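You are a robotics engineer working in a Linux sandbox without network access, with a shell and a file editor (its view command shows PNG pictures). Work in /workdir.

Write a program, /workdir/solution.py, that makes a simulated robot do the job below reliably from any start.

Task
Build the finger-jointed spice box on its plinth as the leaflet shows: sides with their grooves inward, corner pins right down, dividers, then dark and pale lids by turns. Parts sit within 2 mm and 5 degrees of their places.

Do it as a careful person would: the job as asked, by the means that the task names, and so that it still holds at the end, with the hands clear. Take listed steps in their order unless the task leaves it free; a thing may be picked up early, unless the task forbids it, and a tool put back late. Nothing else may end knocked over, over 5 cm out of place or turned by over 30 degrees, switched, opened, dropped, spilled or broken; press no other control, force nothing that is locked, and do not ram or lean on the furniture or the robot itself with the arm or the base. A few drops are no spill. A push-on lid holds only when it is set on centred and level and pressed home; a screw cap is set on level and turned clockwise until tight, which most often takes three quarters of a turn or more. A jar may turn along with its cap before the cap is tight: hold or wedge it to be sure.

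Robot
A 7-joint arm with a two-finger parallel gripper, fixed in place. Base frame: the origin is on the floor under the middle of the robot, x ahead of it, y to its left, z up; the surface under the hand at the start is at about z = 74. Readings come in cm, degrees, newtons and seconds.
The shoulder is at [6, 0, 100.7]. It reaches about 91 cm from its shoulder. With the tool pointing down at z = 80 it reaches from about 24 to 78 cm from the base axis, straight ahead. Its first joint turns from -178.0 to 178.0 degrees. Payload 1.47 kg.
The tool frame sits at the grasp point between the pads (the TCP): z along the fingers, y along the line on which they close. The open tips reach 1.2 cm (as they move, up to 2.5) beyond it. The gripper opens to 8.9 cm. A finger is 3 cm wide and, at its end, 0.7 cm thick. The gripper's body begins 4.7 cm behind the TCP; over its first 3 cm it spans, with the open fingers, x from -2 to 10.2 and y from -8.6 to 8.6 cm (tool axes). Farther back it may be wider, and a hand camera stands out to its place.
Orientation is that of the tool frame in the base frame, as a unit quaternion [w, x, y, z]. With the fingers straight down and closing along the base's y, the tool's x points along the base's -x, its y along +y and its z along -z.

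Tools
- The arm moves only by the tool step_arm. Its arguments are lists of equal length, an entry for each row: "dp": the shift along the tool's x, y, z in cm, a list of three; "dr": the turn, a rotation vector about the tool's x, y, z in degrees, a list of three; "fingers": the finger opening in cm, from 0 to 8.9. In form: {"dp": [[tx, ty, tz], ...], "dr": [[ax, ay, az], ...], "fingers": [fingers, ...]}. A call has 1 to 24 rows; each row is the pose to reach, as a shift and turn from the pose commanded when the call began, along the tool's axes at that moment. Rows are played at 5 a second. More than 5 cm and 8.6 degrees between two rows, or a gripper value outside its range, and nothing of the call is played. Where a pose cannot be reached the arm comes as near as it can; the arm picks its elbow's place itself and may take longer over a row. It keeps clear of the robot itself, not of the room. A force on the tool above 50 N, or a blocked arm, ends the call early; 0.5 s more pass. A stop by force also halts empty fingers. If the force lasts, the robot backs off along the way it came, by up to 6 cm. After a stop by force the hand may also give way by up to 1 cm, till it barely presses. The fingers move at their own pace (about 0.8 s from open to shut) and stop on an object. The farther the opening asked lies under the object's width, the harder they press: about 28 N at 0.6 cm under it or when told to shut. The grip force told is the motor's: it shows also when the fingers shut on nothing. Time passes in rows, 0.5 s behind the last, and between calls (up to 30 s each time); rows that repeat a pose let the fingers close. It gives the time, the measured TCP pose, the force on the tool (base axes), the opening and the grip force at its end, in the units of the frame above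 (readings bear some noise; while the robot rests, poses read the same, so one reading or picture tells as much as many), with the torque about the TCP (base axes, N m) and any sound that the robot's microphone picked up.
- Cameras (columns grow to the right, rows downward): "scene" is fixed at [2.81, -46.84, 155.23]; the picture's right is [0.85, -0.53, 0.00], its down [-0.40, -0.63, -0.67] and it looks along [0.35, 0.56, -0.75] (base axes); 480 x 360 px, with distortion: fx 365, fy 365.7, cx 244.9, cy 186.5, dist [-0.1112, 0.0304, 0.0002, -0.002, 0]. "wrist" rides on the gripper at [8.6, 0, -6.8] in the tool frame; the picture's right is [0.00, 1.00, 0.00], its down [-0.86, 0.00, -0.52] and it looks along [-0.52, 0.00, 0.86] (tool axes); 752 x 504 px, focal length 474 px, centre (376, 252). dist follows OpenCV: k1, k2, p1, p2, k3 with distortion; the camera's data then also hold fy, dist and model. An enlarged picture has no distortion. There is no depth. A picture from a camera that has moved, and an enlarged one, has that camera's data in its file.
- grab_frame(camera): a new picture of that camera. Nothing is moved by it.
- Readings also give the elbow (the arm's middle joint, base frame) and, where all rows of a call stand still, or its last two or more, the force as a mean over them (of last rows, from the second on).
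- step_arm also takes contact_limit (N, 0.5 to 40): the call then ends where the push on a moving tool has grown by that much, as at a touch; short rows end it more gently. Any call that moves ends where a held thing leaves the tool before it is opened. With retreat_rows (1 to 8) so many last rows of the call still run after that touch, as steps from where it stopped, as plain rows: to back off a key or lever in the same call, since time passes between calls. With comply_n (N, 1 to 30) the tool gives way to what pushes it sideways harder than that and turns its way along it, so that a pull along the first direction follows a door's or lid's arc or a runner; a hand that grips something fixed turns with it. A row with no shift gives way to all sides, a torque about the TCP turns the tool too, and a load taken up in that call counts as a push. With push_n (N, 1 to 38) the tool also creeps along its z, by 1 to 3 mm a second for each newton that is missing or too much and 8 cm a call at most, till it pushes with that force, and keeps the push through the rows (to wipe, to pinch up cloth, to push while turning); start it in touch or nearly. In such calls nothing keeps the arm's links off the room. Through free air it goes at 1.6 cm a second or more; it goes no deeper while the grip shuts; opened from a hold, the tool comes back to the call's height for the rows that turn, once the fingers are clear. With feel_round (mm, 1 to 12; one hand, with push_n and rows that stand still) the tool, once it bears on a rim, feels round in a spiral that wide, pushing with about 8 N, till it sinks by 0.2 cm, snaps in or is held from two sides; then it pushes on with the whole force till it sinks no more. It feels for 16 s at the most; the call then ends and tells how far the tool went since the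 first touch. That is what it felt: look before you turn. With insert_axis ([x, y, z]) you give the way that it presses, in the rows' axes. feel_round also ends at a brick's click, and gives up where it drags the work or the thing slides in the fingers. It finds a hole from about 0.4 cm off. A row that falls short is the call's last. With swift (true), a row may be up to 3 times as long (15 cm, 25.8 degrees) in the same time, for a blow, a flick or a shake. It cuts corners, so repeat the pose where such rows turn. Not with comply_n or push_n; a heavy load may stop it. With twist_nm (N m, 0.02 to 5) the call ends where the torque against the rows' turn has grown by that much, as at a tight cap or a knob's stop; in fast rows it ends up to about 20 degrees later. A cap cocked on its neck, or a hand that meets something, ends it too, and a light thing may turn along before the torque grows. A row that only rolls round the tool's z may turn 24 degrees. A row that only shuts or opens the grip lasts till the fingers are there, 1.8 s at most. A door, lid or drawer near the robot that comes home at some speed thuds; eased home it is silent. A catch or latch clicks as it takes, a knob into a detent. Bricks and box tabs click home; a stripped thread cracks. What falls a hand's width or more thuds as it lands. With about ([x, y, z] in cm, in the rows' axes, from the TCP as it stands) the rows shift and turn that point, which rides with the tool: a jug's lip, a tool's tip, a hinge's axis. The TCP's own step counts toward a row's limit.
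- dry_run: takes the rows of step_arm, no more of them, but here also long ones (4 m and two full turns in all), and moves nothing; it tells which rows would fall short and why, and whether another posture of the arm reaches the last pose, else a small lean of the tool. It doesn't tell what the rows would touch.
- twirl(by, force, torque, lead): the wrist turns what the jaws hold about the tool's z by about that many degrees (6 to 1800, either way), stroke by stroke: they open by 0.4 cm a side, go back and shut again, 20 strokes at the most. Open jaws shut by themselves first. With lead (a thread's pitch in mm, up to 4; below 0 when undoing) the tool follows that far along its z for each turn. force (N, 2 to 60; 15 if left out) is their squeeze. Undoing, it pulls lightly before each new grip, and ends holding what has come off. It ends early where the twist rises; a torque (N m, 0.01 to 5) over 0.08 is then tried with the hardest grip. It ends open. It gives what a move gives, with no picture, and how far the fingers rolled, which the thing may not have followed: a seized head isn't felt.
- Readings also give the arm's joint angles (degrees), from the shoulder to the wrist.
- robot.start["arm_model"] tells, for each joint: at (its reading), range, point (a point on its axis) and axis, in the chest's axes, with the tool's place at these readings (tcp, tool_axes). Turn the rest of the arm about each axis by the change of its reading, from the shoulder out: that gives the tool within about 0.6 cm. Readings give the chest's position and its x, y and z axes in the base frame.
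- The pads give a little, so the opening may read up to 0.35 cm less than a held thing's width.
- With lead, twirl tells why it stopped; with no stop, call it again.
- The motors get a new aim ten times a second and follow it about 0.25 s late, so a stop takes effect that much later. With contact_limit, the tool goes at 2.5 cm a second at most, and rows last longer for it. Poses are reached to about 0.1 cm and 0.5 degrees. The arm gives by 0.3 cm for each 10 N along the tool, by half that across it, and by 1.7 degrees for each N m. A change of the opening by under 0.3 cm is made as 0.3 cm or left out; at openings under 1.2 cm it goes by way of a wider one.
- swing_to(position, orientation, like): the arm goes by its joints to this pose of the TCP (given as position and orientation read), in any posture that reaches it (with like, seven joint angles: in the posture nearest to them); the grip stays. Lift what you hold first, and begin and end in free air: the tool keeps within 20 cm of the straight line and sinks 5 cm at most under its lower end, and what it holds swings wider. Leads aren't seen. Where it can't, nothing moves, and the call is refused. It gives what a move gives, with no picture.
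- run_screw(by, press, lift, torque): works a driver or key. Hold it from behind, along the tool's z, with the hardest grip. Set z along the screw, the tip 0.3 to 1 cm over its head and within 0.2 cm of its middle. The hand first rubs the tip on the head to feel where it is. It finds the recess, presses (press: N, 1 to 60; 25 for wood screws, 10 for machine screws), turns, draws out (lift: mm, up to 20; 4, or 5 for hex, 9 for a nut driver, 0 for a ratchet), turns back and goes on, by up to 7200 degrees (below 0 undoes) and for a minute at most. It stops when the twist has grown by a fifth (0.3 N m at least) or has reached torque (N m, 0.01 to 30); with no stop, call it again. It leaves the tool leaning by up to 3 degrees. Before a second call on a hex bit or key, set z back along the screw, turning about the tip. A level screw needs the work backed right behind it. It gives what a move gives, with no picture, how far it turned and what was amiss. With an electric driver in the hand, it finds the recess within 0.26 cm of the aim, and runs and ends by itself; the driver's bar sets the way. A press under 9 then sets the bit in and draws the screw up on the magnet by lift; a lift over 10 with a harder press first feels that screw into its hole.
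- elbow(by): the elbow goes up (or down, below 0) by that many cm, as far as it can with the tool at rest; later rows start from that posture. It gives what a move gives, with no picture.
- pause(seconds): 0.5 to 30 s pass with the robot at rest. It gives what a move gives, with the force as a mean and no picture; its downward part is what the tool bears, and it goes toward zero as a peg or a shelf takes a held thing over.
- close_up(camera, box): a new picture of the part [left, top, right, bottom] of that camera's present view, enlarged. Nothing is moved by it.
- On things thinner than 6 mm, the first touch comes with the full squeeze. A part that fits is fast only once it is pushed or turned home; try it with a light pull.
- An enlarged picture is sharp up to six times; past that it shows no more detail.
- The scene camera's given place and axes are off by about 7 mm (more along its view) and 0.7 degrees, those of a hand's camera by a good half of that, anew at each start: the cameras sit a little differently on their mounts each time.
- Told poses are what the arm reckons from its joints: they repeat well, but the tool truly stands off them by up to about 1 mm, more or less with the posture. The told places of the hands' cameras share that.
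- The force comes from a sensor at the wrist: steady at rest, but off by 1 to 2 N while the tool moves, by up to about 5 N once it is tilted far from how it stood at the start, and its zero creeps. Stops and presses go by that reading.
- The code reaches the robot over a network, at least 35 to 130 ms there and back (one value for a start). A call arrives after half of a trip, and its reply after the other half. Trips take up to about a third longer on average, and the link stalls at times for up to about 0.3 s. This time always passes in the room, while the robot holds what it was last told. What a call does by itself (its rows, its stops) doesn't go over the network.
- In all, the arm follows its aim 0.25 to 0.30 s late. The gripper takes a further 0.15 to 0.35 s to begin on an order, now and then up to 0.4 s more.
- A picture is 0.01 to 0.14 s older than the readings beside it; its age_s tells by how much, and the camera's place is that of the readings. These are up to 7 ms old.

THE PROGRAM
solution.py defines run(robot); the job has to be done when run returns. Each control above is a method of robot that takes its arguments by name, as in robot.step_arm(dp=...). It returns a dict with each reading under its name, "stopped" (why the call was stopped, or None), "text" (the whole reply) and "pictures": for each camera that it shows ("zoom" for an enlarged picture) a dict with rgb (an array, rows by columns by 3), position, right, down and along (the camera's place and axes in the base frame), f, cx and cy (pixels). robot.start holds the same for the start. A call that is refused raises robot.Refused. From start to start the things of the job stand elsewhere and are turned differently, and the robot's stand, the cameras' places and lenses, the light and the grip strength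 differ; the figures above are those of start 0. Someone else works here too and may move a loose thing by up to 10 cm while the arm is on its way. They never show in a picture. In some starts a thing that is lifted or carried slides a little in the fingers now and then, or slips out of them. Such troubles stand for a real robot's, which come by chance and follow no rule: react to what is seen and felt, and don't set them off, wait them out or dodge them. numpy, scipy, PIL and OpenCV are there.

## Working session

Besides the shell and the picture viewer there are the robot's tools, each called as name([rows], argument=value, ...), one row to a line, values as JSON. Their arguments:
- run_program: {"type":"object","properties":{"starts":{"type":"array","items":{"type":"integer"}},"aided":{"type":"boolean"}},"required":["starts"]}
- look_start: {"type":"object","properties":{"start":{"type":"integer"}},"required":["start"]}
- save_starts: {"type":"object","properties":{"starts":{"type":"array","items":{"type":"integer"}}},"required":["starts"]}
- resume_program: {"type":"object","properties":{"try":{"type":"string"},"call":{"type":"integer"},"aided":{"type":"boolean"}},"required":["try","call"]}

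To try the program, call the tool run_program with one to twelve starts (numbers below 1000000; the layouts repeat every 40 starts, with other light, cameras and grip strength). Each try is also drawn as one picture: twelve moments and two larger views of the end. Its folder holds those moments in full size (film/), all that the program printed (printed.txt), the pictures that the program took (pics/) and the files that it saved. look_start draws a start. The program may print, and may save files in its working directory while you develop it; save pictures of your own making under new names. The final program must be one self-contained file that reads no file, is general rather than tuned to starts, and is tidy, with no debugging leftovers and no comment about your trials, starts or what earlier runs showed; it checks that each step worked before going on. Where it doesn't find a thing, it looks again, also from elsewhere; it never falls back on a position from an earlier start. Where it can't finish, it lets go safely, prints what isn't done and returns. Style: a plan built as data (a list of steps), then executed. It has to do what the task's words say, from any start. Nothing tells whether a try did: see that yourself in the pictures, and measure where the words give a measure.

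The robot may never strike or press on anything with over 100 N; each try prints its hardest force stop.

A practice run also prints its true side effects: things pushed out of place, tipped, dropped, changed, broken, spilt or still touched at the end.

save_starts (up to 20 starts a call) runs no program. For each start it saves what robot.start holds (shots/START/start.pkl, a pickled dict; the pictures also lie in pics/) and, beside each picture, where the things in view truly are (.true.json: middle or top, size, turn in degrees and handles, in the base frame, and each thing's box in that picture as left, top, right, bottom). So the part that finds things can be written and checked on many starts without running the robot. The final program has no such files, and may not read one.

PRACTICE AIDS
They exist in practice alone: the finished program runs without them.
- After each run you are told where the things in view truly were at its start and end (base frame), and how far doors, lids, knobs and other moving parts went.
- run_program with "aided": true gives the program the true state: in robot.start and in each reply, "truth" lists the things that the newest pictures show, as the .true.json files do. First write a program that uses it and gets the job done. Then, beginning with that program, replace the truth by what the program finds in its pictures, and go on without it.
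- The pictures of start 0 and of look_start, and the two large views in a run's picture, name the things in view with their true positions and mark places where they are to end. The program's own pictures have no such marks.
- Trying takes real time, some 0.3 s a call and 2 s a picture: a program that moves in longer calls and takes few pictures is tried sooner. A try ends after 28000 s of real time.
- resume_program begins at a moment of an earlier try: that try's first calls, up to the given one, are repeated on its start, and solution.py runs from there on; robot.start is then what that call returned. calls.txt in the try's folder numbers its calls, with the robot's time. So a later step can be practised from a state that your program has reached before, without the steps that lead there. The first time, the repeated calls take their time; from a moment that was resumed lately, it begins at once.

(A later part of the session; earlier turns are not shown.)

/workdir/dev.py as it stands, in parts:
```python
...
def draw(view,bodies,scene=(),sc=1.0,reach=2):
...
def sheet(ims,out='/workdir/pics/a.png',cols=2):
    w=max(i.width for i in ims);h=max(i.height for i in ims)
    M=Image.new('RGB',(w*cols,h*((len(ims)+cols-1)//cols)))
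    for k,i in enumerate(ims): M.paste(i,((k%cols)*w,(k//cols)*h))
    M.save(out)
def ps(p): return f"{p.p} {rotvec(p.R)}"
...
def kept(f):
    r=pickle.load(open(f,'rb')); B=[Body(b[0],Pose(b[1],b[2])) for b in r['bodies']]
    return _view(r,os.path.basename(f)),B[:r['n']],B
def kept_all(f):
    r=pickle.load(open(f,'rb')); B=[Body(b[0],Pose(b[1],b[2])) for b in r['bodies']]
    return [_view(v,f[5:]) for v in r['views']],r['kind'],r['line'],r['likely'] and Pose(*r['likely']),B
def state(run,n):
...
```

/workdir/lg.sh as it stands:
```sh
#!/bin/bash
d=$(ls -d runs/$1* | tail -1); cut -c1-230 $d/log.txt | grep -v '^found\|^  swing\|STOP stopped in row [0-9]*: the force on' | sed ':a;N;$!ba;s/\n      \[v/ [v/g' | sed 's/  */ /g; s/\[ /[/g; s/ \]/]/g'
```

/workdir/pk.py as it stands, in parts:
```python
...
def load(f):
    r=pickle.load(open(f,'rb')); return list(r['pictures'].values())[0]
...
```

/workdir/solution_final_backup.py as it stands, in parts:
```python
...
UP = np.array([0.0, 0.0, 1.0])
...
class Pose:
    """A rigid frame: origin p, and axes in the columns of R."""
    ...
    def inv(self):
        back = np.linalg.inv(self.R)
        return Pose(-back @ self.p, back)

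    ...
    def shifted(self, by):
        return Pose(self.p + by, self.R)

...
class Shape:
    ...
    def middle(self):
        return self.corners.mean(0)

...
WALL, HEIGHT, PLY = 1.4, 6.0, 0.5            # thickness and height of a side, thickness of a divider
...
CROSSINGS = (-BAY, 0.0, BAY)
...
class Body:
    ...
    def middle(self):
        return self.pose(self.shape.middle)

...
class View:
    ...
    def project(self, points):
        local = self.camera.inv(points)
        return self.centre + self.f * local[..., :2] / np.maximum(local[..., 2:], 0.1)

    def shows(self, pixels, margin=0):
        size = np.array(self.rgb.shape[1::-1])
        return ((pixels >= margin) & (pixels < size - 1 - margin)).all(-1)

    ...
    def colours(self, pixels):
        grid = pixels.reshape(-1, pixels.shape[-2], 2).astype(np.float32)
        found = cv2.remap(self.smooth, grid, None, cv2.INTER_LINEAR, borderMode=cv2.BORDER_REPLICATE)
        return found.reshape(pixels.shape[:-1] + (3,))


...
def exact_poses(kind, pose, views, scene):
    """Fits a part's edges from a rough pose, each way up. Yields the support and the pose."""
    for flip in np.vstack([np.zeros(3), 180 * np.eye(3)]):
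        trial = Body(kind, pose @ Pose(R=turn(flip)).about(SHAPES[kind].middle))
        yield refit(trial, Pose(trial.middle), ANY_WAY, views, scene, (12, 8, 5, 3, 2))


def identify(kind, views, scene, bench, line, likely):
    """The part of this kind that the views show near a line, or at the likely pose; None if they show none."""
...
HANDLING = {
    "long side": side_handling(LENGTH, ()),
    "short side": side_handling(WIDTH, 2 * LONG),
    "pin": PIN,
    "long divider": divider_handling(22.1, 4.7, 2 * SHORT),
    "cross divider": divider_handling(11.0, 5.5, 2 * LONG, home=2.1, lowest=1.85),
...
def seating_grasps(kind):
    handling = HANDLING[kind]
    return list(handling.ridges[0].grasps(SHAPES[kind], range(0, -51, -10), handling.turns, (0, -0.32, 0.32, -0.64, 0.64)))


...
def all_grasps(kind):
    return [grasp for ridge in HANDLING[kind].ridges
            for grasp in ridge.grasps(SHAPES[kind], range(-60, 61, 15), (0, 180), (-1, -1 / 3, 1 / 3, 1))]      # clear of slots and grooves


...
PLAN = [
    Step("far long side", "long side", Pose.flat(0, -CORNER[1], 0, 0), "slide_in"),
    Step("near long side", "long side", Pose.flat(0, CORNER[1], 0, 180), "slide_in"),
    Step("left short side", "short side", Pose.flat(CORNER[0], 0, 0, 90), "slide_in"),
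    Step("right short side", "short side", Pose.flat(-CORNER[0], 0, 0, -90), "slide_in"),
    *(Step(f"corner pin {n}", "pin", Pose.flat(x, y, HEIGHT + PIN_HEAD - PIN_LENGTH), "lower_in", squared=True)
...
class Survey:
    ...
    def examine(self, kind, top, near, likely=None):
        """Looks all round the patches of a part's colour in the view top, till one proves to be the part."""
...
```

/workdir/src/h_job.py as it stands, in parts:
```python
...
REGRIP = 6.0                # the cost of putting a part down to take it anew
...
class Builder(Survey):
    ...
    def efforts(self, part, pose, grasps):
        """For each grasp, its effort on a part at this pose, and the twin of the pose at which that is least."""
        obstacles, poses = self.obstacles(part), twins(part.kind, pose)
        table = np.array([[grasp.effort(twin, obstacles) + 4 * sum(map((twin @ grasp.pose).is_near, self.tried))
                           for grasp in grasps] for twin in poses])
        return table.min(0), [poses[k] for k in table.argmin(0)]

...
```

```bash
cd /workdir && ./lg.sh 031_start104 | grep '^==\|^ box\|^ hold\|ledge' | head -36 | cut -c1-120; export OMP_NUM_THREADS=1; python3 - <<'E'
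from dev import *
b=state('031_start104',3); print('home',ps(b.home),'datum',ps(b.datum))
for n in ('v012','v013','v014','v019','v020','v021','v027','v028','v029','v035','v036','v037'):
    v,B,S=kept(f'runs/031_start104/{n}_hold.pk')
    t=min((t for t in v.truth if 'long finger' in t['name']),key=lambda t:math.dist(t['centre'],B[0].middle))
    p=[t['centre'] for t in v.truth if 'plinth' in t['name']]
    print(n,'model in home',b.home.inv(B[0].middle),'foot',b.home.inv(B[0].pose.p),'true in home',b.home.inv(t['centre']),'plinth true',p and b.home.inv(p[0]),'fit',b.home.inv(B[1].pose.p))
E
```

```text
== far long side 70.8
== far long side 91.0
 hold 0.67 0.72 [-0.03 0.07 0.04] [0. -0. -0.09]
 box [0.05 0.] 0.235 [v012]
 hold 0.66 0.7 [0. 0. 0.01] [0. 0.01 -0.05]
 box [-0.04 0.02] 0.226 [v013]
 hold 0.72 0.76 [0. 0. 0.01] [0. -0.04 -0.03]
 box [-0. -0.01] 0.064 [v014]
 ledge True 0.024 [0.1 -0.2 0.6] aim-tool [-0.05 -0.03 -0.04]
== near long side 192.7
 hold 0.69 0.65 [-0.07 0.08 -0.] [0. 0.02 0.05]
 box [-0.08 0.05] 0.083 [v019]
 hold 0.67 0.7 [-0. 0. -0.] [0. 0.01 0.01]
 box [-0.06 0.05] 0.017 [v020]
 hold 0.91 0.73 [0.01 -0. 0.05] [0. -0.01 0.01]
 box [-0.01 -0.05] -0.001 [v021]
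 ledge True -0.104 [-0.4 -0.4 -0.2] aim-tool [0.04 0.08 -0.02]
== near long side 236.9
 hold 0.76 0.74 [-0.05 0.09 -0.02] [-0. 0.01 -0.07]
 box [-0. 0.03] -0.004 [v027]
 hold 0.75 0.51 [0. 0.01 -0.01] [0. -0.02 -0.06]
 box [-0.02 0.12] -0.009 [v028]
 hold 0.8 0.64 [-0.01 -0.01 0.] [-0. 0.08 0.04]
 box [0.02 -0.01] 0.04 [v029]
 ledge True -0.166 [-0.8 -0.3 0.3] aim-tool [-0.01 0.04 -0.04]
== near long side 352.2
 hold 0.75 0.74 [-0.09 0.05 -0.06] [-0. 0.13 -0.07]
 box [0.03 0.08] -0.013 [v035]
 hold 0.73 0.75 [-0. 0. -0.01] [0. -0. -0.09]
 box [-0.01 0.06] -0.006 [v036]
 hold 0.9 0.67 [-0.02 -0. 0.03] [0. -0.11 -0.03]
 box [0.02 -0.03] -0.05 [v037]
 ledge True -0.215 [-0.1 -0.5 0.] aim-tool [-0.02 0.02 -0.02]
== near long side 469.1
== near long side 792.6
== near long side 853.7
home [25.653 47.449 76.258] [  0.     -0.    134.998] datum [25.732 47.369 76.225] [ -0.     -0.    134.924]
v012 model in home [-0.129 -7.479 12.231] foot [-0.13  -7.476  9.231] true in home [-0.209 -7.635 12.142] plinth true [] fit [ 0.055  0.002 -0.   ]
v013 model in home [ 0.028 -7.549 10.453] foot [ 0.027 -7.544  7.453] true in home [-0.068 -7.635 10.342] plinth true [] fit [-0.035  0.021 -0.   ]
v014 model in home [ 0.03  -7.578  4.453] foot [ 0.031 -7.573  1.453] true in home [-0.068 -7.635  4.342] plinth true [] fit [-0.    -0.011 -0.   ]
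v019 model in home [ 0.006  7.591 12.214] foot [0.022 7.592 9.214] true in home [-0.139  7.568 12.242] plinth true [] fit [-0.082  0.051 -0.   ]
v020 model in home [ 0.001  7.633 10.464] foot [0.018 7.632 7.464] true in home [-0.139  7.568 10.542] plinth true [] fit [-0.063  0.052 -0.   ]
v021 model in home [-0.034  7.652  4.554] foot [-0.016  7.65   1.554] true in home [-0.21   7.639  4.542] plinth true [] fit [-0.013 -0.047 -0.   ]
v027 model in home [ 0.039  7.526 12.21 ] foot [0.045 7.543 9.21 ] true in home [-0.139  7.568 12.242] plinth true [] fit [-0.003  0.033 -0.   ]
v028 model in home [-0.015  7.633 10.479] foot [-0.012  7.65   7.479] true in home [-0.21   7.639 10.442] plinth true [] fit [-0.017  0.122 -0.   ]
v029 model in home [0.035 7.741 4.476] foot [0.043 7.758 1.476] true in home [-0.139  7.709  4.542] plinth true [] fit [ 0.021 -0.009 -0.   ]
v035 model in home [ 0.076  7.592 12.141] foot [0.086 7.603 9.141] true in home [-0.068  7.497 12.342] plinth true [] fit [ 0.029  0.078 -0.   ]
v036 model in home [ 0.078  7.654 10.5  ] foot [0.087 7.664 7.5  ] true in home [-0.068  7.639 10.642] plinth true [] fit [-0.012  0.059 -0.   ]
v037 model in home [0.059 7.646 4.446] foot [0.063 7.657 1.446] true in home [-0.068  7.639  4.642] plinth true [] fit [ 0.017 -0.033 -0.   ]
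```

```bash
cd /workdir && export OMP_NUM_THREADS=1; grep -c . runs/031_start64/log.txt; ./lg.sh 031_start64 | grep -A1 '^==' | paste - - - | head -20 | cut -c1-80; cat > t40.py <<'E'
from dev import *
def chain(self, part, step):
    grasps, lift = seating_grasps(step.kind), max(HANDLING[step.kind].lowest, 0) * UP
    seating, seats = self.efforts(part, (self.home @ step.seat).shifted(lift), grasps); seating += [g.cost for g in grasps]
    print('seating',seating.round(0))
    rests, grasps = self.rests(part), all_grasps(part.kind)
    costs, poses = zip(*(self.efforts(part, pose, grasps) for pose in [part.pose] + rests))
    hops = np.array(costs)[:, None] + np.array(costs[1:]) + [grasp.cost + REGRIP for grasp in grasps]
    left = np.array([(self.efforts(part, rest, seating_grasps(part.kind))[0] + seating).min() for rest in rests]); L=[left]
    for _ in range(2):
        left = np.minimum(left, (hops[1:].min(2) + left).min(1)); L.append(left)
    at=0; print('from',ps(part.pose), 'R2',part.pose.R[2])
    for left in L[::-1]:
        total=hops[at]+left[:,None]; r,k=np.unravel_index(total.argmin(),total.shape)
        print('  hop %.1f (take %.1f put %.1f) left %.1f'%(hops[at][r,k],costs[at][k],costs[1+r][k],left[r]),'grasp',ps(grasps[k].pose),grasps[k].width,'to',rests[r].p,'R2',rests[r].R[2], 'x',rests[r].R[:,0]); at=1+r
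        if L[0][r]<=left[r]: break
for n in map(int,sys.argv[2:]):
    b=state(sys.argv[1],n); b2=state(sys.argv[1],n+1); step=next(s for s in PLAN if s not in b.placed)
    for p in b.lost: b.loose.append(p)
    b.lost=[]; part=[p for p in b.loose if p.kind==step.kind and not p.stand][0]
    print('state',n,step.name); chain(b,part,step)
E
python3 t40.py 031_start64 8 9 10
```

```text
448
== far long side 70.4	 (state 0)	--
== near long side 118.4	 (state 1)	--
== left short side 169.8	 (state 2)	--
== left short side 193.0	 (state 3)	--
== left short side 279.3	 (state 4)	--
== left short side 374.6	 (state 5)	--
== right short side 499.0	 (state 6)	--
== right short side 582.2	 (state 7)	--
== right short side 633.1	 (state 8)	--
== right short side 729.2	 (state 9)	--
== right short side 826.0	 (state 10)	--
== right short side 924.9	 (state 11)	--
== right short side 1025.8	 (state 12)	--
== right short side 1118.3	 (state 13)	--
== right short side 1227.2	 (state 14)	--
== right short side 1328.6	 (state 15)	--
== right short side 1433.7	 (state 16)	--
== right short side 1528.6	 (state 17)	--
== right short side 1634.6	 (state 18)	
state 8 right short side
seating [100. 101. 101. 101.  19.   0.   1.   1.   1.   1. 101. 102. 102. 102.  20.   1.   2.   2.   2.   2. 102. 103. 103. 103.  21.   2.   3.   3.   4.   4. 103. 104. 104.
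 104. 104.   4.   5.   5.   5.   7. 104. 105. 105. 105. 105.   7.  10.   6.   7.  12. 105. 106. 106. 106. 106.  12.  19.  14.  15.  21.]
from [-0.491 59.025 80.937] [ 37.193  84.343 -37.212] R2 [-1. -0. -0.]
  hop 19.7 (take 6.1 put 2.4) left 0.2 grasp [-1.682  0.     6.517] [166.298  -0.     68.883] 1.4 to [-4.65  63.406 74.36 ] R2 [0.002 0.002 1.   ] x [-0.677  0.736  0.002]
state 9 right short side
seating [100. 101. 101. 101.  19.   0.   1.   1.   1.   1. 101. 102. 102. 102.  20.   1.   2.   2.   2.   2. 102. 103. 103. 103.  21.   2.   3.   3.   4.   4. 103. 104. 104.
 104. 104.   4.   5.   5.   5.   7. 104. 105. 105. 105. 105.   7.  10.   6.   7.  12. 105. 106. 106. 106. 106.  12.  19.  14.  15.  21.]
from [-2.464 69.494 80.98 ] [ 37.18   84.444 -37.002] R2 [-1.     0.001 -0.002]
  hop 18.8 (take 4.2 put 4.9) left 0.8 grasp [-1.497  0.     6.623] [  0. 150.   0.] 1.4 to [-0.442 67.227 74.355] R2 [0.    0.003 1.   ] x [-0.678  0.735  0.   ]
state 10 right short side
seating [100. 101. 101. 101.  19.   0.   1.   1.   1.   1. 101. 102. 102. 102.  20.   1.   2.   2.   2.   2. 102. 103. 103. 103.  21.   2.   3.   3.   4.   4. 103. 104. 104.
 104. 104.   4.   5.   5.   5.   7. 104. 105. 105. 105. 105.   7.  10.   6.   7.  12. 105. 106. 106. 106. 106.  12.  19.  14.  15.  21.]
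from [-0.604 59.114 80.996] [ 37.193  84.333 -37.04 ] R2 [-1.     0.002 -0.001]
  hop 19.3 (take 5.8 put 2.4) left 0.2 grasp [-1.682  0.     6.517] [166.298  -0.     68.883] 1.4 to [-4.65  63.406 74.36 ] R2 [0.002 0.002 1.   ] x [-0.677  0.736  0.002]
```

```bash
cd /workdir && export OMP_NUM_THREADS=1; cat > t41.py <<'E'
from dev import *
ims=[]
for n in ('v046','v051'):
    views,kind,line,likely,B=kept_all(f'runs/031_start64/{n}_examine.pk')
    print('likely',likely.p,'\n',likely.R.T)
    for s,p in exact_poses(kind,likely,views,B): print(round(s,3),p.p,*p.R.T)
    part=identify(kind,views,B,Body('bench',Pose((0,0,73.9))),line,likely); print('got',part.pose.p,*part.pose.R.T)
    for v in views:
        c=v.project(part.middle); im=draw(v,[part],B,sc=1.5); ims.append(im.crop((int(c[0]*1.5)-200,int(c[1]*1.5)-220,int(c[0]*1.5)+200,int(c[1]*1.5)+220)))
sheet(ims,cols=4)
E
python3 t41.py
```

```text
likely [-0.491 59.025 80.937] 
 [[-0.001  0.    -1.   ]
 [ 0.739  0.674 -0.   ]
 [ 0.674 -0.739 -0.   ]]
0.906 [-0.518 59.093 80.927] [ 0.001  0.003 -1.   ] [0.743 0.669 0.003] [ 0.669 -0.743 -0.001]
0.913 [ 3.495 54.633 80.917] [ 0.002  0.002 -1.   ] [-0.743 -0.669 -0.003] [-0.669  0.743  0.001]
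0.893 [ 3.496 54.634 80.921] [-0.002 -0.003  1.   ] [0.743 0.669 0.003] [-0.669  0.743  0.001]
0.923 [-0.518 59.093 80.923] [-0.001 -0.003  1.   ] [-0.743 -0.669 -0.003] [ 0.669 -0.743 -0.001]
  identify [(0.91, 0.17), (0.91, 0.17), (0.91, 0.17), (0.91, 0.17), (0.91, 0.17)]
  level 0.9126023873738888 0.9145221506343022 0.16542628085279634
got [ 3.488 54.627 80.923] [ 0.  0. -1.] [-0.743 -0.669 -0.   ] [-0.669  0.743  0.   ]
likely [-2.464 69.494 80.98 ] 
 [[-0.001  0.002 -1.   ]
 [ 0.737  0.676  0.001]
 [ 0.676 -0.737 -0.002]]
0.946 [-2.477 69.571 80.97 ] [ 0.002  0.003 -1.   ] [0.745 0.667 0.003] [ 0.667 -0.745 -0.001]
0.949 [ 1.534 65.108 80.968] [ 0.003  0.003 -1.   ] [-0.744 -0.668 -0.004] [-0.668  0.744  0.   ]
0.945 [ 1.525 65.101 80.968] [-0.002 -0.002  1.   ] [0.745 0.667 0.003] [-0.667  0.745  0.   ]
0.949 [-2.477 69.571 80.969] [-0.003 -0.003  1.   ] [-0.744 -0.668 -0.004] [ 0.668 -0.744 -0.001]
  identify [(0.67, -1.9), (0.95, 0.12), (0.68, -1.9), (0.95, 0.12), (0.95, 0.12)]
  level 0.9485693160813309 0.9429069615879315 0.23240357012373825
got [ 1.514 65.092 80.965] [-0.  0. -1.] [-0.745 -0.667  0.   ] [-0.667  0.745  0.   ]
```

View /workdir/pics/a.png

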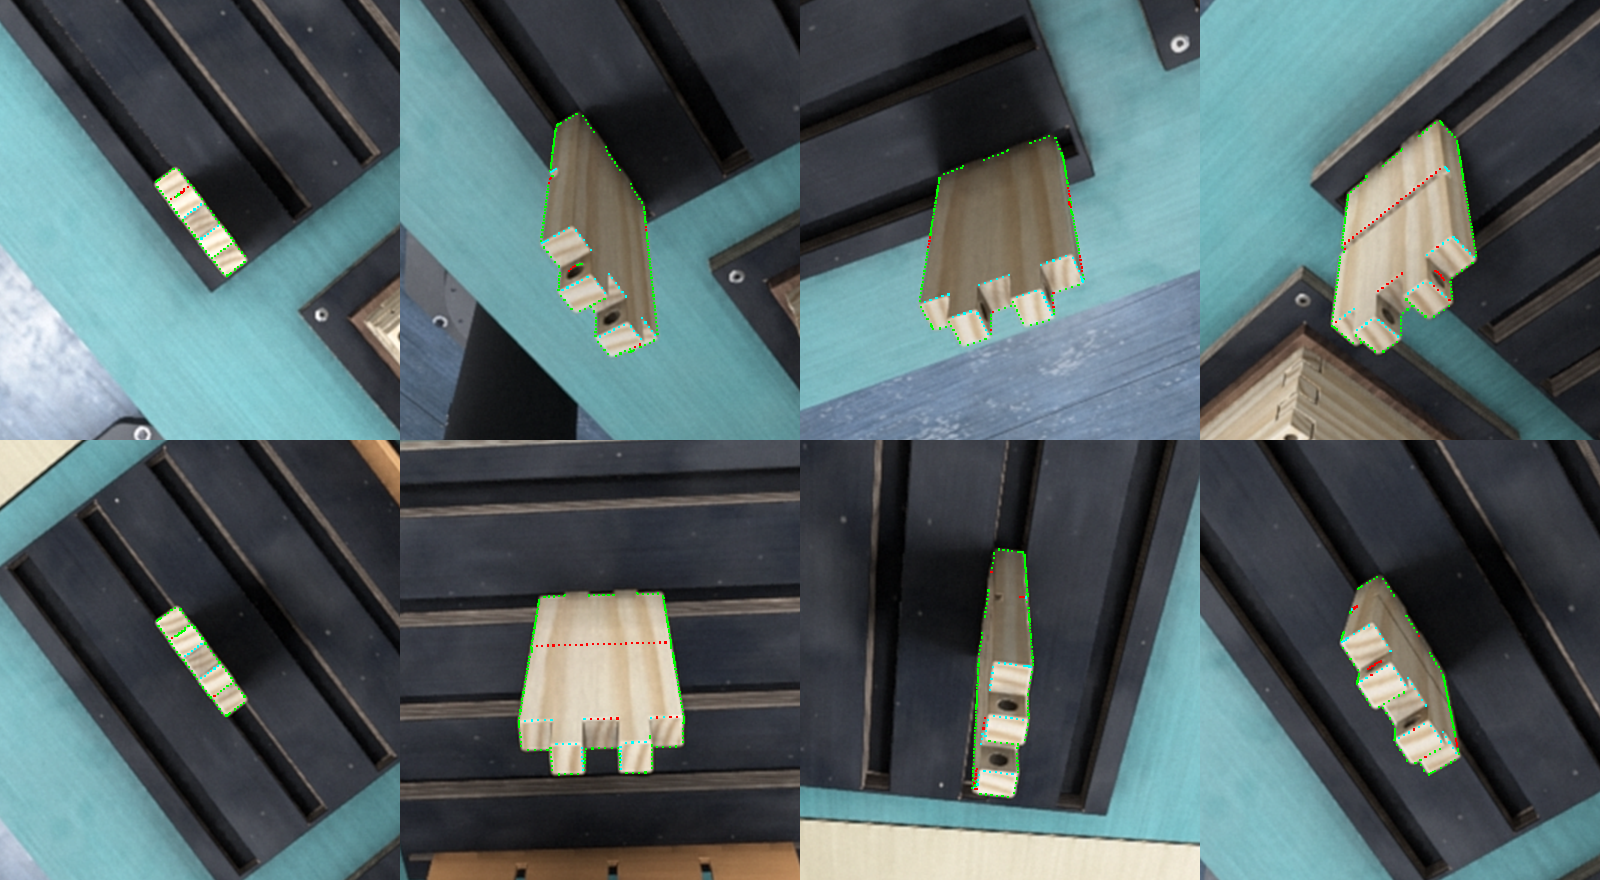

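```bash
cd /workdir && export OMP_NUM_THREADS=1; cat > t42.py <<'E'
from dev import *
def margin(side, view):
    grooves = CROSSINGS if side.kind == "long side" else (0.0,)
    pixels = view.project(side.pose([[(x, y, HEIGHT*(side.pose.R[2,2]>0)) for x in grooves] for y in (0.5, -0.5)]))
    front, back = view.colours(pixels).sum(2)[:, view.shows(pixels).all(0)]
    return (back.sum()-front.sum())/max(back.sum(),front.sum(),1)
for d in sorted(glob.glob('runs/0[23][0-9]_*')):
    for f in sorted(glob.glob(d+'/v*examine.pk')):
        r=pickle.load(open(f,'rb'))
        if 'side' not in r['kind'] or 'views' not in r: continue
        n=int(f.split('/')[-1][1:4]); 
        if '031_start64' in d and n>50: continue
        nxt=glob.glob(d+f'/v{n+1:03d}_sight.pk')+glob.glob(d+f'/v{n+2:03d}_sight.pk')
        if not nxt: continue
        try: views,kind,line,likely,B=kept_all(f)
        except Exception as e: continue
        part=kept(nxt[0])[1][0]
        if np.linalg.norm(part.middle[:2]-line[0][:2])>8: continue
        sup=[round(float(s),2) for s,p in exact_poses(kind,part.pose,views,B)]
        print(f[5:22],kind,'R2',part.pose.R[2].round(2),'supports',sup,'notch',[round(float(margin(part,v)),2) for v in views],flush=True)
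E
python3 t42.py; python3 - <<'E'
import json
t=json.load(open('/workdir/shots/3/pics/000_scene.true.json')); t=t if isinstance(t,list) else t['things']
print([(x['name'],x.get('size')) for x in t if 'side' not in x['name'] and 'pin' not in x['name'] and 'lid' not in x['name']])
E
```

```text
023_start49/v025_ long side R2 [0. 0. 1.] supports [0.95, 0.74, 0.92, 0.84] notch [0.65, 0.48, 0.58, 0.57]
024_start57/v014_ long side R2 [-0. -1.  0.] supports [0.9, 0.68, 0.89, 0.68] notch [-0.04, -0.11, 0.52, -0.2]
024_start57/v018_ long side R2 [ 0.99 -0.12 -0.  ] supports [0.87, 0.83, 0.87, 0.83] notch [-0.15, -0.04, -0.18, -0.15]
024_start57/v021_ long side R2 [-0.99  0.12 -0.  ] supports [0.86, 0.89, 0.86, 0.9] notch [0.16, 0.01, 0.18, 0.13]
024_start57/v024_ long side R2 [-0.99  0.12 -0.  ] supports [0.86, 0.88, 0.86, 0.89] notch [0.13, 0.05, 0.22, 0.14]
024_start57/v027_ long side R2 [-0.99  0.12 -0.  ] supports [0.88, 0.9, 0.88, 0.9] notch [0.1, 0.03, 0.17, 0.21]
024_start57/v030_ long side R2 [-0.99 -0.12 -0.  ] supports [0.9, 0.87, 0.9, 0.86] notch [-0.28, -0.11, -0.01, 0.07]
024_start57/v034_ long side R2 [0. 0. 1.] supports [0.94, 0.78, 0.92, 0.86] notch [0.64, 0.19, 0.75, 0.34]
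024_start58/v032_ long side R2 [0. 0. 1.] supports [0.96, 0.76, 0.94, 0.85] notch [0.74, 0.45, 0.58, 0.58]
025_start60/v028_ short side R2 [-0. -1. -0.] supports [0.94, 0.82, 0.96, 0.82] notch [-0.53, -0.44, 0.84, -0.15]
025_start60/v032_ short side R2 [-1. -0.  0.] supports [0.94, 0.92, 0.94, 0.92] notch [-0.0, -0.21, -0.21, 0.02]
025_start60/v036_ short side R2 [-0.  0.  1.] supports [0.99, 0.92, 0.98, 0.95] notch [0.97, 0.65, 0.3, 0.29]
025_start62/v008_ long side R2 [0. 0. 1.] supports [0.86, 0.77, 0.84, 0.79] notch [0.67, 0.21, 0.5, 0.72]
025_start96/v014_ long side R2 [-0.  0.  1.] supports [0.94, 0.76, 0.92, 0.85] notch [0.83, 0.66, 0.83, 0.62]
025_start96/v025_ short side R2 [0. 0. 1.] supports [0.96, 0.88, 0.94, 0.91] notch [0.76, 0.44, 0.69, 0.33]
030_start136/v016 long side R2 [0. 0. 1.] supports [0.96, 0.83, 0.94, 0.88] notch [0.72, 0.28, 0.68, 0.22]
031_start104/v008 long side R2 [0.01 0.33 0.94] supports [0.7, 0.61, 0.7, 0.64] notch [-0.07, -0.36, 0.35, -0.48]
031_start104/v022 long side R2 [0. 0. 1.] supports [0.83, 0.77, 0.84, 0.78] notch [0.64, 0.27, 0.55, 0.24]
031_start104/v030 long side R2 [0.   0.03 1.  ] supports [0.85, 0.78, 0.86, 0.8] notch [0.62, 0.28, 0.55, 0.13]
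031_start63/v007_ long side R2 [-0.  0.  1.] supports [0.57, 0.39, 0.43, 0.46] notch [0.62, 0.08, 0.24, 0.07]
031_start63/v010_ long side R2 [0.   0.11 0.99] supports [0.86, 0.69, 0.82, 0.77] notch [0.32, 0.02, 0.25, 0.11]
031_start63/v018_ long side R2 [-0.  1.  0.] supports [0.95, 0.94, 0.96, 0.92] notch [0.33, -0.69, 0.8, -0.68]
031_start63/v023_ long side R2 [-0.  1. -0.] supports [0.96, 0.94, 0.97, 0.91] notch [0.22, 0.79, -0.35, 0.77]
031_start63/v028_ long side R2 [ 1.    0.08 -0.  ] supports [0.83, 0.83, 0.83, 0.83] notch [-0.05, -0.14, 0.02, 0.35]
031_start64/v022_ short side R2 [-0.12 -0.94  0.31] supports [0.94, 0.83, 0.95, 0.82] notch [0.42, -0.12, -0.11, 0.44]
031_start64/v027_ short side R2 [-0. -1.  0.] supports [0.95, 0.85, 0.97, 0.83] notch [-0.18, -0.24, 0.53, -0.12]
031_start64/v041_ short side R2 [-1.  0.  0.] supports [0.83, 0.82, 0.82, 0.84] notch [0.12, -0.06, 0.32, -0.05]
031_start64/v046_ short side R2 [-1. -0. -0.] supports [0.91, 0.9, 0.92, 0.89] notch [-0.07, 0.12, -0.17, 0.02]
[('long divider', [22.1, 0.5, 4.7]), ('cross divider', [11.0, 0.5, 5.5]), ('cross divider', [11.0, 0.5, 5.5]), ('cross divider', [11.0, 0.5, 5.5]), ('walnut plinth', [25.5, 14.4, 1.9]), ('small slotted board', [12.8, 13.2, 1.8]), ('leaflet', [42.0, 19.3, 26.5])]
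```

```bash
cd /workdir && ls && wc -l src/*.py && cat src/a_geom.py src/b_shapes.py
```

```text
base.py
build.py
dev.py
devtail.py
droptest.py
e1.py
e2.py
ed.py
entrytest.py
forcedrag.py
inject.py
lg.sh
mont.py
o0.txt
o1.txt
o8.txt
o9.txt
one.py
pics
pk.py
prof.py
resumetail.py
runs
shots
show.py
solution.py
solution_final_backup.py
spreadtest.py
src
src_v1
src_v2
start0
summ.py
t1.py
t10.py
t11.py
t12.py
t13.py
t14.py
t15.py
t16.py
t17.py
t18.py
t19.py
t2.py
t20.py
t21.py
t22.py
t23.py
t24.py
t25.py
t26.py
t27.py
t28.py
t29.py
t3.py
t30.py
t31.py
t32.py
t32b.py
t33.py
t34.py
t35.py
t36.py
t36b.py
t37.py
t38.py
t39.py
t4.py
t40.py
t41.py
t42.py
t5.py
t6.py
t7.py
t8.py
t9.py
tdump.py
tiptest.py
tracktest.py
two.py
   81 src/a_geom.py
  232 src/b_shapes.py
  251 src/c_fit.py
  221 src/d_find.py
  144 src/e_arm.py
  165 src/f_grasp.py
  242 src/g_survey.py
  431 src/h_job.py
 1767 total
"""Builds the finger-jointed spice box: sides, corner pins, dividers and lids.

Every part is found by fitting a model of its edges to pictures of the hand camera, measured
again in the fingers, put in by feel and checked by sight. Lengths are in cm, angles in degrees.
"""
import itertools
import math
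from collections import Counter
from contextlib import suppress
from dataclasses import dataclass, field
from functools import cache, cached_property

import cv2
import numpy as np
from scipy import ndimage
from scipy.spatial.transform import Rotation

UP = np.array([0.0, 0.0, 1.0])


# ---------------------------------------------------------------- poses

def turn(rotvec):
    return Rotation.from_rotvec(rotvec, degrees=True).as_matrix()


def rotvec(matrix):
    return Rotation.from_matrix(matrix).as_rotvec(degrees=True)


def wrap(angle):
    return (angle + 180.0) % 360.0 - 180.0


def heading(vector):
    return math.degrees(math.atan2(vector[1], vector[0]))


def unit(v):
    return v / np.maximum(np.linalg.norm(v, axis=-1, keepdims=True), 1e-9)


class Pose:
    """A rigid frame: origin p, and axes in the columns of R."""

    def __init__(self, p=(0, 0, 0), R=np.eye(3)):
        self.p, self.R = np.array(p, float), np.array(R, float)

    @classmethod
    def flat(cls, x, y, z, yaw=0.0):
        return cls((x, y, z), turn((0, 0, yaw)))

    def __matmul__(self, other):
        return Pose(self.p + self.R @ other.p, self.R @ other.R)

    def __call__(self, points):
        return np.asarray(points, float) @ self.R.T + self.p

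    @property
    def inv(self):
        back = np.linalg.inv(self.R)
        return Pose(-back @ self.p, back)

    @property
    def yaw(self):
        return heading(self.R[:, 0])

    def shifted(self, by):
        return Pose(self.p + by, self.R)

    def about(self, point):
        """The same turn, made about this point and not about the origin."""
        return Pose(point - self.R @ point, self.R)

    def is_near(self, other):
        return np.linalg.norm(self.p - other.p) < 3 and np.linalg.norm(self.R - other.R) < 0.3

    def offset_from(self, other):
        """Shift and turn that lead from other to this pose, in other's axes."""
        step = other.inv @ self
        return step.p, rotvec(step.R)


# ---------------------------------------------------------------- what the things look like

COLOURS = {                                  # lit from above, in shade, and with glare
    "mat": ((90, 140, 140), (52, 82, 82), (130, 180, 180)),
    "dark": ((42, 43, 46), (18, 16, 14), (66, 68, 78)),
    "walnut": ((131, 106, 87), (95, 76, 62), (160, 132, 111)),
    "pine": ((221, 198, 162), (150, 125, 96), (240, 236, 230)),
    "beech": ((240, 185, 130), (105, 72, 44), (170, 122, 80)),
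    "brass": ((131, 107, 39), (60, 50, 20), (170, 140, 60)),
    "blue": ((106, 140, 182), (72, 87, 100), (150, 175, 205)),
}
MATERIALS = list(COLOURS)
DARK = MATERIALS.index("dark")
PALETTE = np.array(list(COLOURS.values()), float)
EDGE, HOLE, FLANK = range(3)
CHAMFER = 0.06


def block(x, y, z):
    """A box from three ranges; a single number stands for a range about zero."""
    spans = [(-s / 2, s / 2) if np.isscalar(s) else s for s in (x, y, z)]
    return np.array(spans, float).T


def surface(box, spacing=1.5):
    """Points spread over the faces of a box."""
    axes = [np.linspace(a, b, 2 + int((b - a) / spacing)) for a, b in box.T]
    points = np.array(list(itertools.product(*axes)))
    return points[np.isclose(points[:, None], box).any((1, 2))]


class Shape:
    """Solid boxes, which hide things, and points along the edges, which are looked for in pictures.

    An edge point is a row of: place, direction, the normals of its two faces, radius, kind, material.
    """

    def __init__(self):
        self.boxes, self.box_material, self.edges = np.zeros((0, 2, 3)), np.zeros(0, int), np.zeros((0, 15))

    def _edges(self, place, along, a, b, radius, kind, material):
        columns = [np.broadcast_to(v, place.shape) for v in (place, along, a, b)]
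        tail = np.broadcast_to([radius, kind, MATERIALS.index(material)], (len(place), 3))
        self.edges = np.vstack([self.edges, np.hstack(columns + [tail])])

    def solid(self, material, boxes):
        self.boxes = np.concatenate([self.boxes, boxes])
        self.box_material = np.append(self.box_material, [MATERIALS.index(material)] * len(boxes))
        return self

    @cached_property
    def corners(self):
        return np.array(list(itertools.product(*zip(self.boxes.min((0, 1)), self.boxes.max((0, 1))))))

    @cached_property
    def middle(self):
        return self.corners.mean(0)

    @cached_property
    def size(self):
        return np.ptp(self.corners, axis=0)

    def contains(self, points):
        inside = (points[:, None] > self.boxes[:, 0]) & (points[:, None] < self.boxes[:, 1])
        return inside.all(2).any(1)

    def board(self, material, boxes, chamfer=CHAMFER, spacing=0.25):
        """Boxes that join to one piece, with the outer edges of that piece."""
        self.solid(material, boxes)
        axes = np.eye(3)
        for box, k, i, j in itertools.product(boxes, range(3), (0, 1), (0, 1)):
            u, v, length = (k + 1) % 3, (k + 2) % 3, box[1, k] - box[0, k]
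            count = max(4, round(length / spacing))
            place = np.zeros((count, 3))
            place[:, k] = box[0, k] + length * (np.arange(count) + 1) / (count + 1)
            place[:, u], place[:, v] = box[i, u], box[j, v]
            a, b = axes[u] * (2 * i - 1), axes[v] * (2 * j - 1)
            covered = [self.contains(place + 0.01 * d) for d in (a + b, a - b, b - a)]
            self._edges(place[~np.any(covered, 0)], axes[k], a, b, chamfer, EDGE, material)
        return self

    def _ring(self, centre, radius, count):
        angle = np.arange(count) * 2 * np.pi / count
        out = np.column_stack([np.cos(angle), np.sin(angle), np.zeros(count)])
        return np.array(centre) + radius * out, np.cross(UP, out), out

    def holes(self, material, centres, radius):
        for centre in centres:
            place, along, out = self._ring(centre, radius, 24)
            self._edges(place, along, UP, -out, 0.0, HOLE, material)
        return self

    def rod(self, material, radius, low, high, chamfer=0.0, rims=(1,)):
        """An upright cylinder on the shape's axis; rims tells which of its ends are free."""
        self.solid(material, [block(1.6 * radius, 1.6 * radius, (low, high))])
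        z = np.arange(low + 0.2, high - 0.15, 0.25)
        for side in (-1, 1):
            self._edges(z[:, None] * UP, side * UP, UP, UP, radius, FLANK, material)
        for end in rims:
            place, along, out = self._ring((0, 0, high if end > 0 else low), radius, 32)
            self._edges(place, along, end * UP, out, chamfer, EDGE, material)
        return self


WALL, HEIGHT, PLY = 1.4, 6.0, 0.5            # thickness and height of a side, thickness of a divider
LENGTH, WIDTH, BAY = 24.3, 13.2, 5.5         # the box from outside, and the pitch of its bays
GROOVE, GROOVE_DEPTH, JOINT_DEPTH, BORE = 0.62, 0.4, 1.44, 0.362
FLOOR, LEDGE = 0.5, 2.3                      # the raised floor over the ledge, the ledge over the bench
CORNER = np.array([LENGTH - WALL, WIDTH - WALL]) / 2
CORNERS = [(sx * CORNER[0], sy * CORNER[1]) for sx in (1, -1) for sy in (1, -1)]
CROSSINGS = (-BAY, 0.0, BAY)
PIN_LENGTH, PIN_HEAD, SHANK = 8.5, 1.6, 0.285
LID_TOP, LID_PLUG, KNOB, KNOB_TOP = 1.3, 0.6, 0.79, 3.25


def between(half, cuts):
    """The stretches of a length that remain between grooves or slots."""
    marks = [-half] + [c + s * GROOVE / 2 for c in cuts for s in (-1, 1)] + [half]
    return list(zip(marks[::2], marks[1::2]))


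def side_shape(length, grooves, fingers):
    """x runs along a side, y points out of its grooved face, z up from its foot."""
    half, back = length / 2 - JOINT_DEPTH, WALL / 2 - GROOVE_DEPTH
    boxes = [block(2 * half, (-WALL / 2, back), (0, HEIGHT))]
    boxes += [block(span, (back, WALL / 2), (0, HEIGHT)) for span in between(half, grooves)]
    boxes += [block(span, WALL, z) for z in fingers for span in ((half, length / 2), (-length / 2, -half))]
    bores = [(s * (length - WALL) / 2, 0, fingers[-1][1]) for s in (-1, 1)]
    return Shape().board("pine", boxes).holes("pine", bores, BORE)


def divider_shape(length, height, slots, slotted, whole):
    boxes = [block(length, PLY, whole)] + [block(span, PLY, slotted) for span in between(length / 2, slots)]
    return Shape().board("beech", boxes)


def pin_shape():
    neck = PIN_LENGTH - PIN_HEAD
    shape = Shape().rod("brass", 0.11, 0, 0.3, rims=(-1,)).rod("brass", SHANK, 0.45, neck, rims=(-1,))
    return shape.rod("brass", 0.55, neck, PIN_LENGTH - 0.12, rims=(-1,)).rod("brass", 0.43, PIN_LENGTH - 0.12, PIN_LENGTH)


def lid_shape(material):
    shape = Shape().board(material, [block(10.8, 5.4, (LID_PLUG, LID_TOP))], 0.08)
    shape.solid(material, [block(10.16, 4.76, (0, LID_PLUG))])
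    return shape.rod("beech", KNOB, LID_TOP, KNOB_TOP, 0.16)


def plinth_shape():
    """The origin lies on the ledge that the sides stand on, x runs along the box."""
    shape = Shape().board("dark", [block(30.03, 18.98, (-LEDGE, -0.88))], 0.0, 0.5)
    shape.board("walnut", [block(25.5, 14.4, (-0.88, 0))], spacing=0.5)
    shape.edges = shape.edges[shape.edges[:, [8, 11]].max(1) > 0.5]
    shape.solid("walnut", [block(21.4, 10.3, (0, FLOOR))])
    return shape.holes("walnut", [(x, y, 0) for x, y in CORNERS], BORE)


def leaflet_shape():
    """The room that the leaning leaflet takes up; the origin is the middle of its foot edge."""
    steps = np.arange(0, 27, 3.0)
    return Shape().solid("pine", [block(43.0, (-20.0, -z / 2), (z, z + 3)) for z in steps])


def hand_shape(width):
    """The fingers at this opening, a little oversize, in the tool's frame."""
    tip = finger_tip(width) + 0.1
    tiers = ((3.2, 0.85, tip), (2.6, 1.7, tip - 0.7), (3.2, 3.0, tip - 3.6))
    return Shape().solid("dark", [block(across, sorted((s * width / 2, s * (width / 2 + thick))), (-4.7, end))
                                  for across, thick, end in tiers for s in (-1, 1)])


def finger_tip(width):
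    """How far the fingers reach beyond the grasp point; they swing on an arc."""
    return 2.63 - 0.0255 * (width - 1.85) ** 2


SHAPES = {
    "long side": side_shape(LENGTH, CROSSINGS, ((0, 1.16), (2.44, 3.56), (4.84, HEIGHT))),
    "short side": side_shape(WIDTH, (0.0,), ((1.24, 2.36), (3.64, 4.76))),
    "long divider": divider_shape(22.1, 4.7, CROSSINGS, (2.3, 4.7), (0, 2.3)),
    "cross divider": divider_shape(11.0, 5.5, (0.0,), (0, 2.4), (2.4, 5.5)),
    "pin": pin_shape(),
    "dark lid": lid_shape("walnut"),
    "pale lid": lid_shape("pine"),
    "plinth": plinth_shape(),
    "leaflet": leaflet_shape(),
    "bench": Shape().solid("mat", [block(400.0, 400.0, (-10.0, 0.0))]),
    "rack": Shape().solid("dark", [block(27.0, 5.7, (-0.4, 1.4))]),         # a stand's share for one part
    "small rack": Shape().solid("dark", [block(13.2, 4.8, (-0.4, 1.4))]),
    "pin block": Shape().solid("dark", [block(4.2, 4.2, (-0.6, 3.0))]),
    "mat": Shape(),
    "robot": Shape().solid("pine", [block(15.0, 15.0, (-30.0, 8.0))]),
}


@dataclass(eq=False)
class Body:
    kind: str
    pose: Pose
    shape: Shape = None
    riders: list = field(default_factory=list)      # the bodies that move with it
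    stand: "Body" = None                            # where a part stood at first

    def __post_init__(self):
        self.shape = self.shape or SHAPES[self.kind]

    def put(self, pose):
        for rider in self.riders:
            rider.pose = pose @ self.pose.inv @ rider.pose
        self.pose = pose

    @property
    def middle(self):
        return self.pose(self.shape.middle)

    def distance_from(self, pose):
        """How far its farthest corner is from where it would be at that pose."""
        return np.linalg.norm(self.pose(self.shape.corners) - pose(self.shape.corners), axis=1).max()


def clearance(points, bodies):
    """The least distance from the points to the bodies, if that is small; below zero inside them."""
    least = 9.0
    for body in bodies:
        local = (points - body.pose.p) @ body.pose.R
        local = local[(np.abs(local - body.shape.middle) < body.shape.size / 2 + 3).all(1), None]
        if len(local):
            outside = np.maximum(body.shape.boxes[:, 0] - local, local - body.shape.boxes[:, 1])
            least = (np.linalg.norm(np.maximum(outside, 0), axis=2) + np.minimum(outside.max(2), 0)).min(initial=least)
    return least
```

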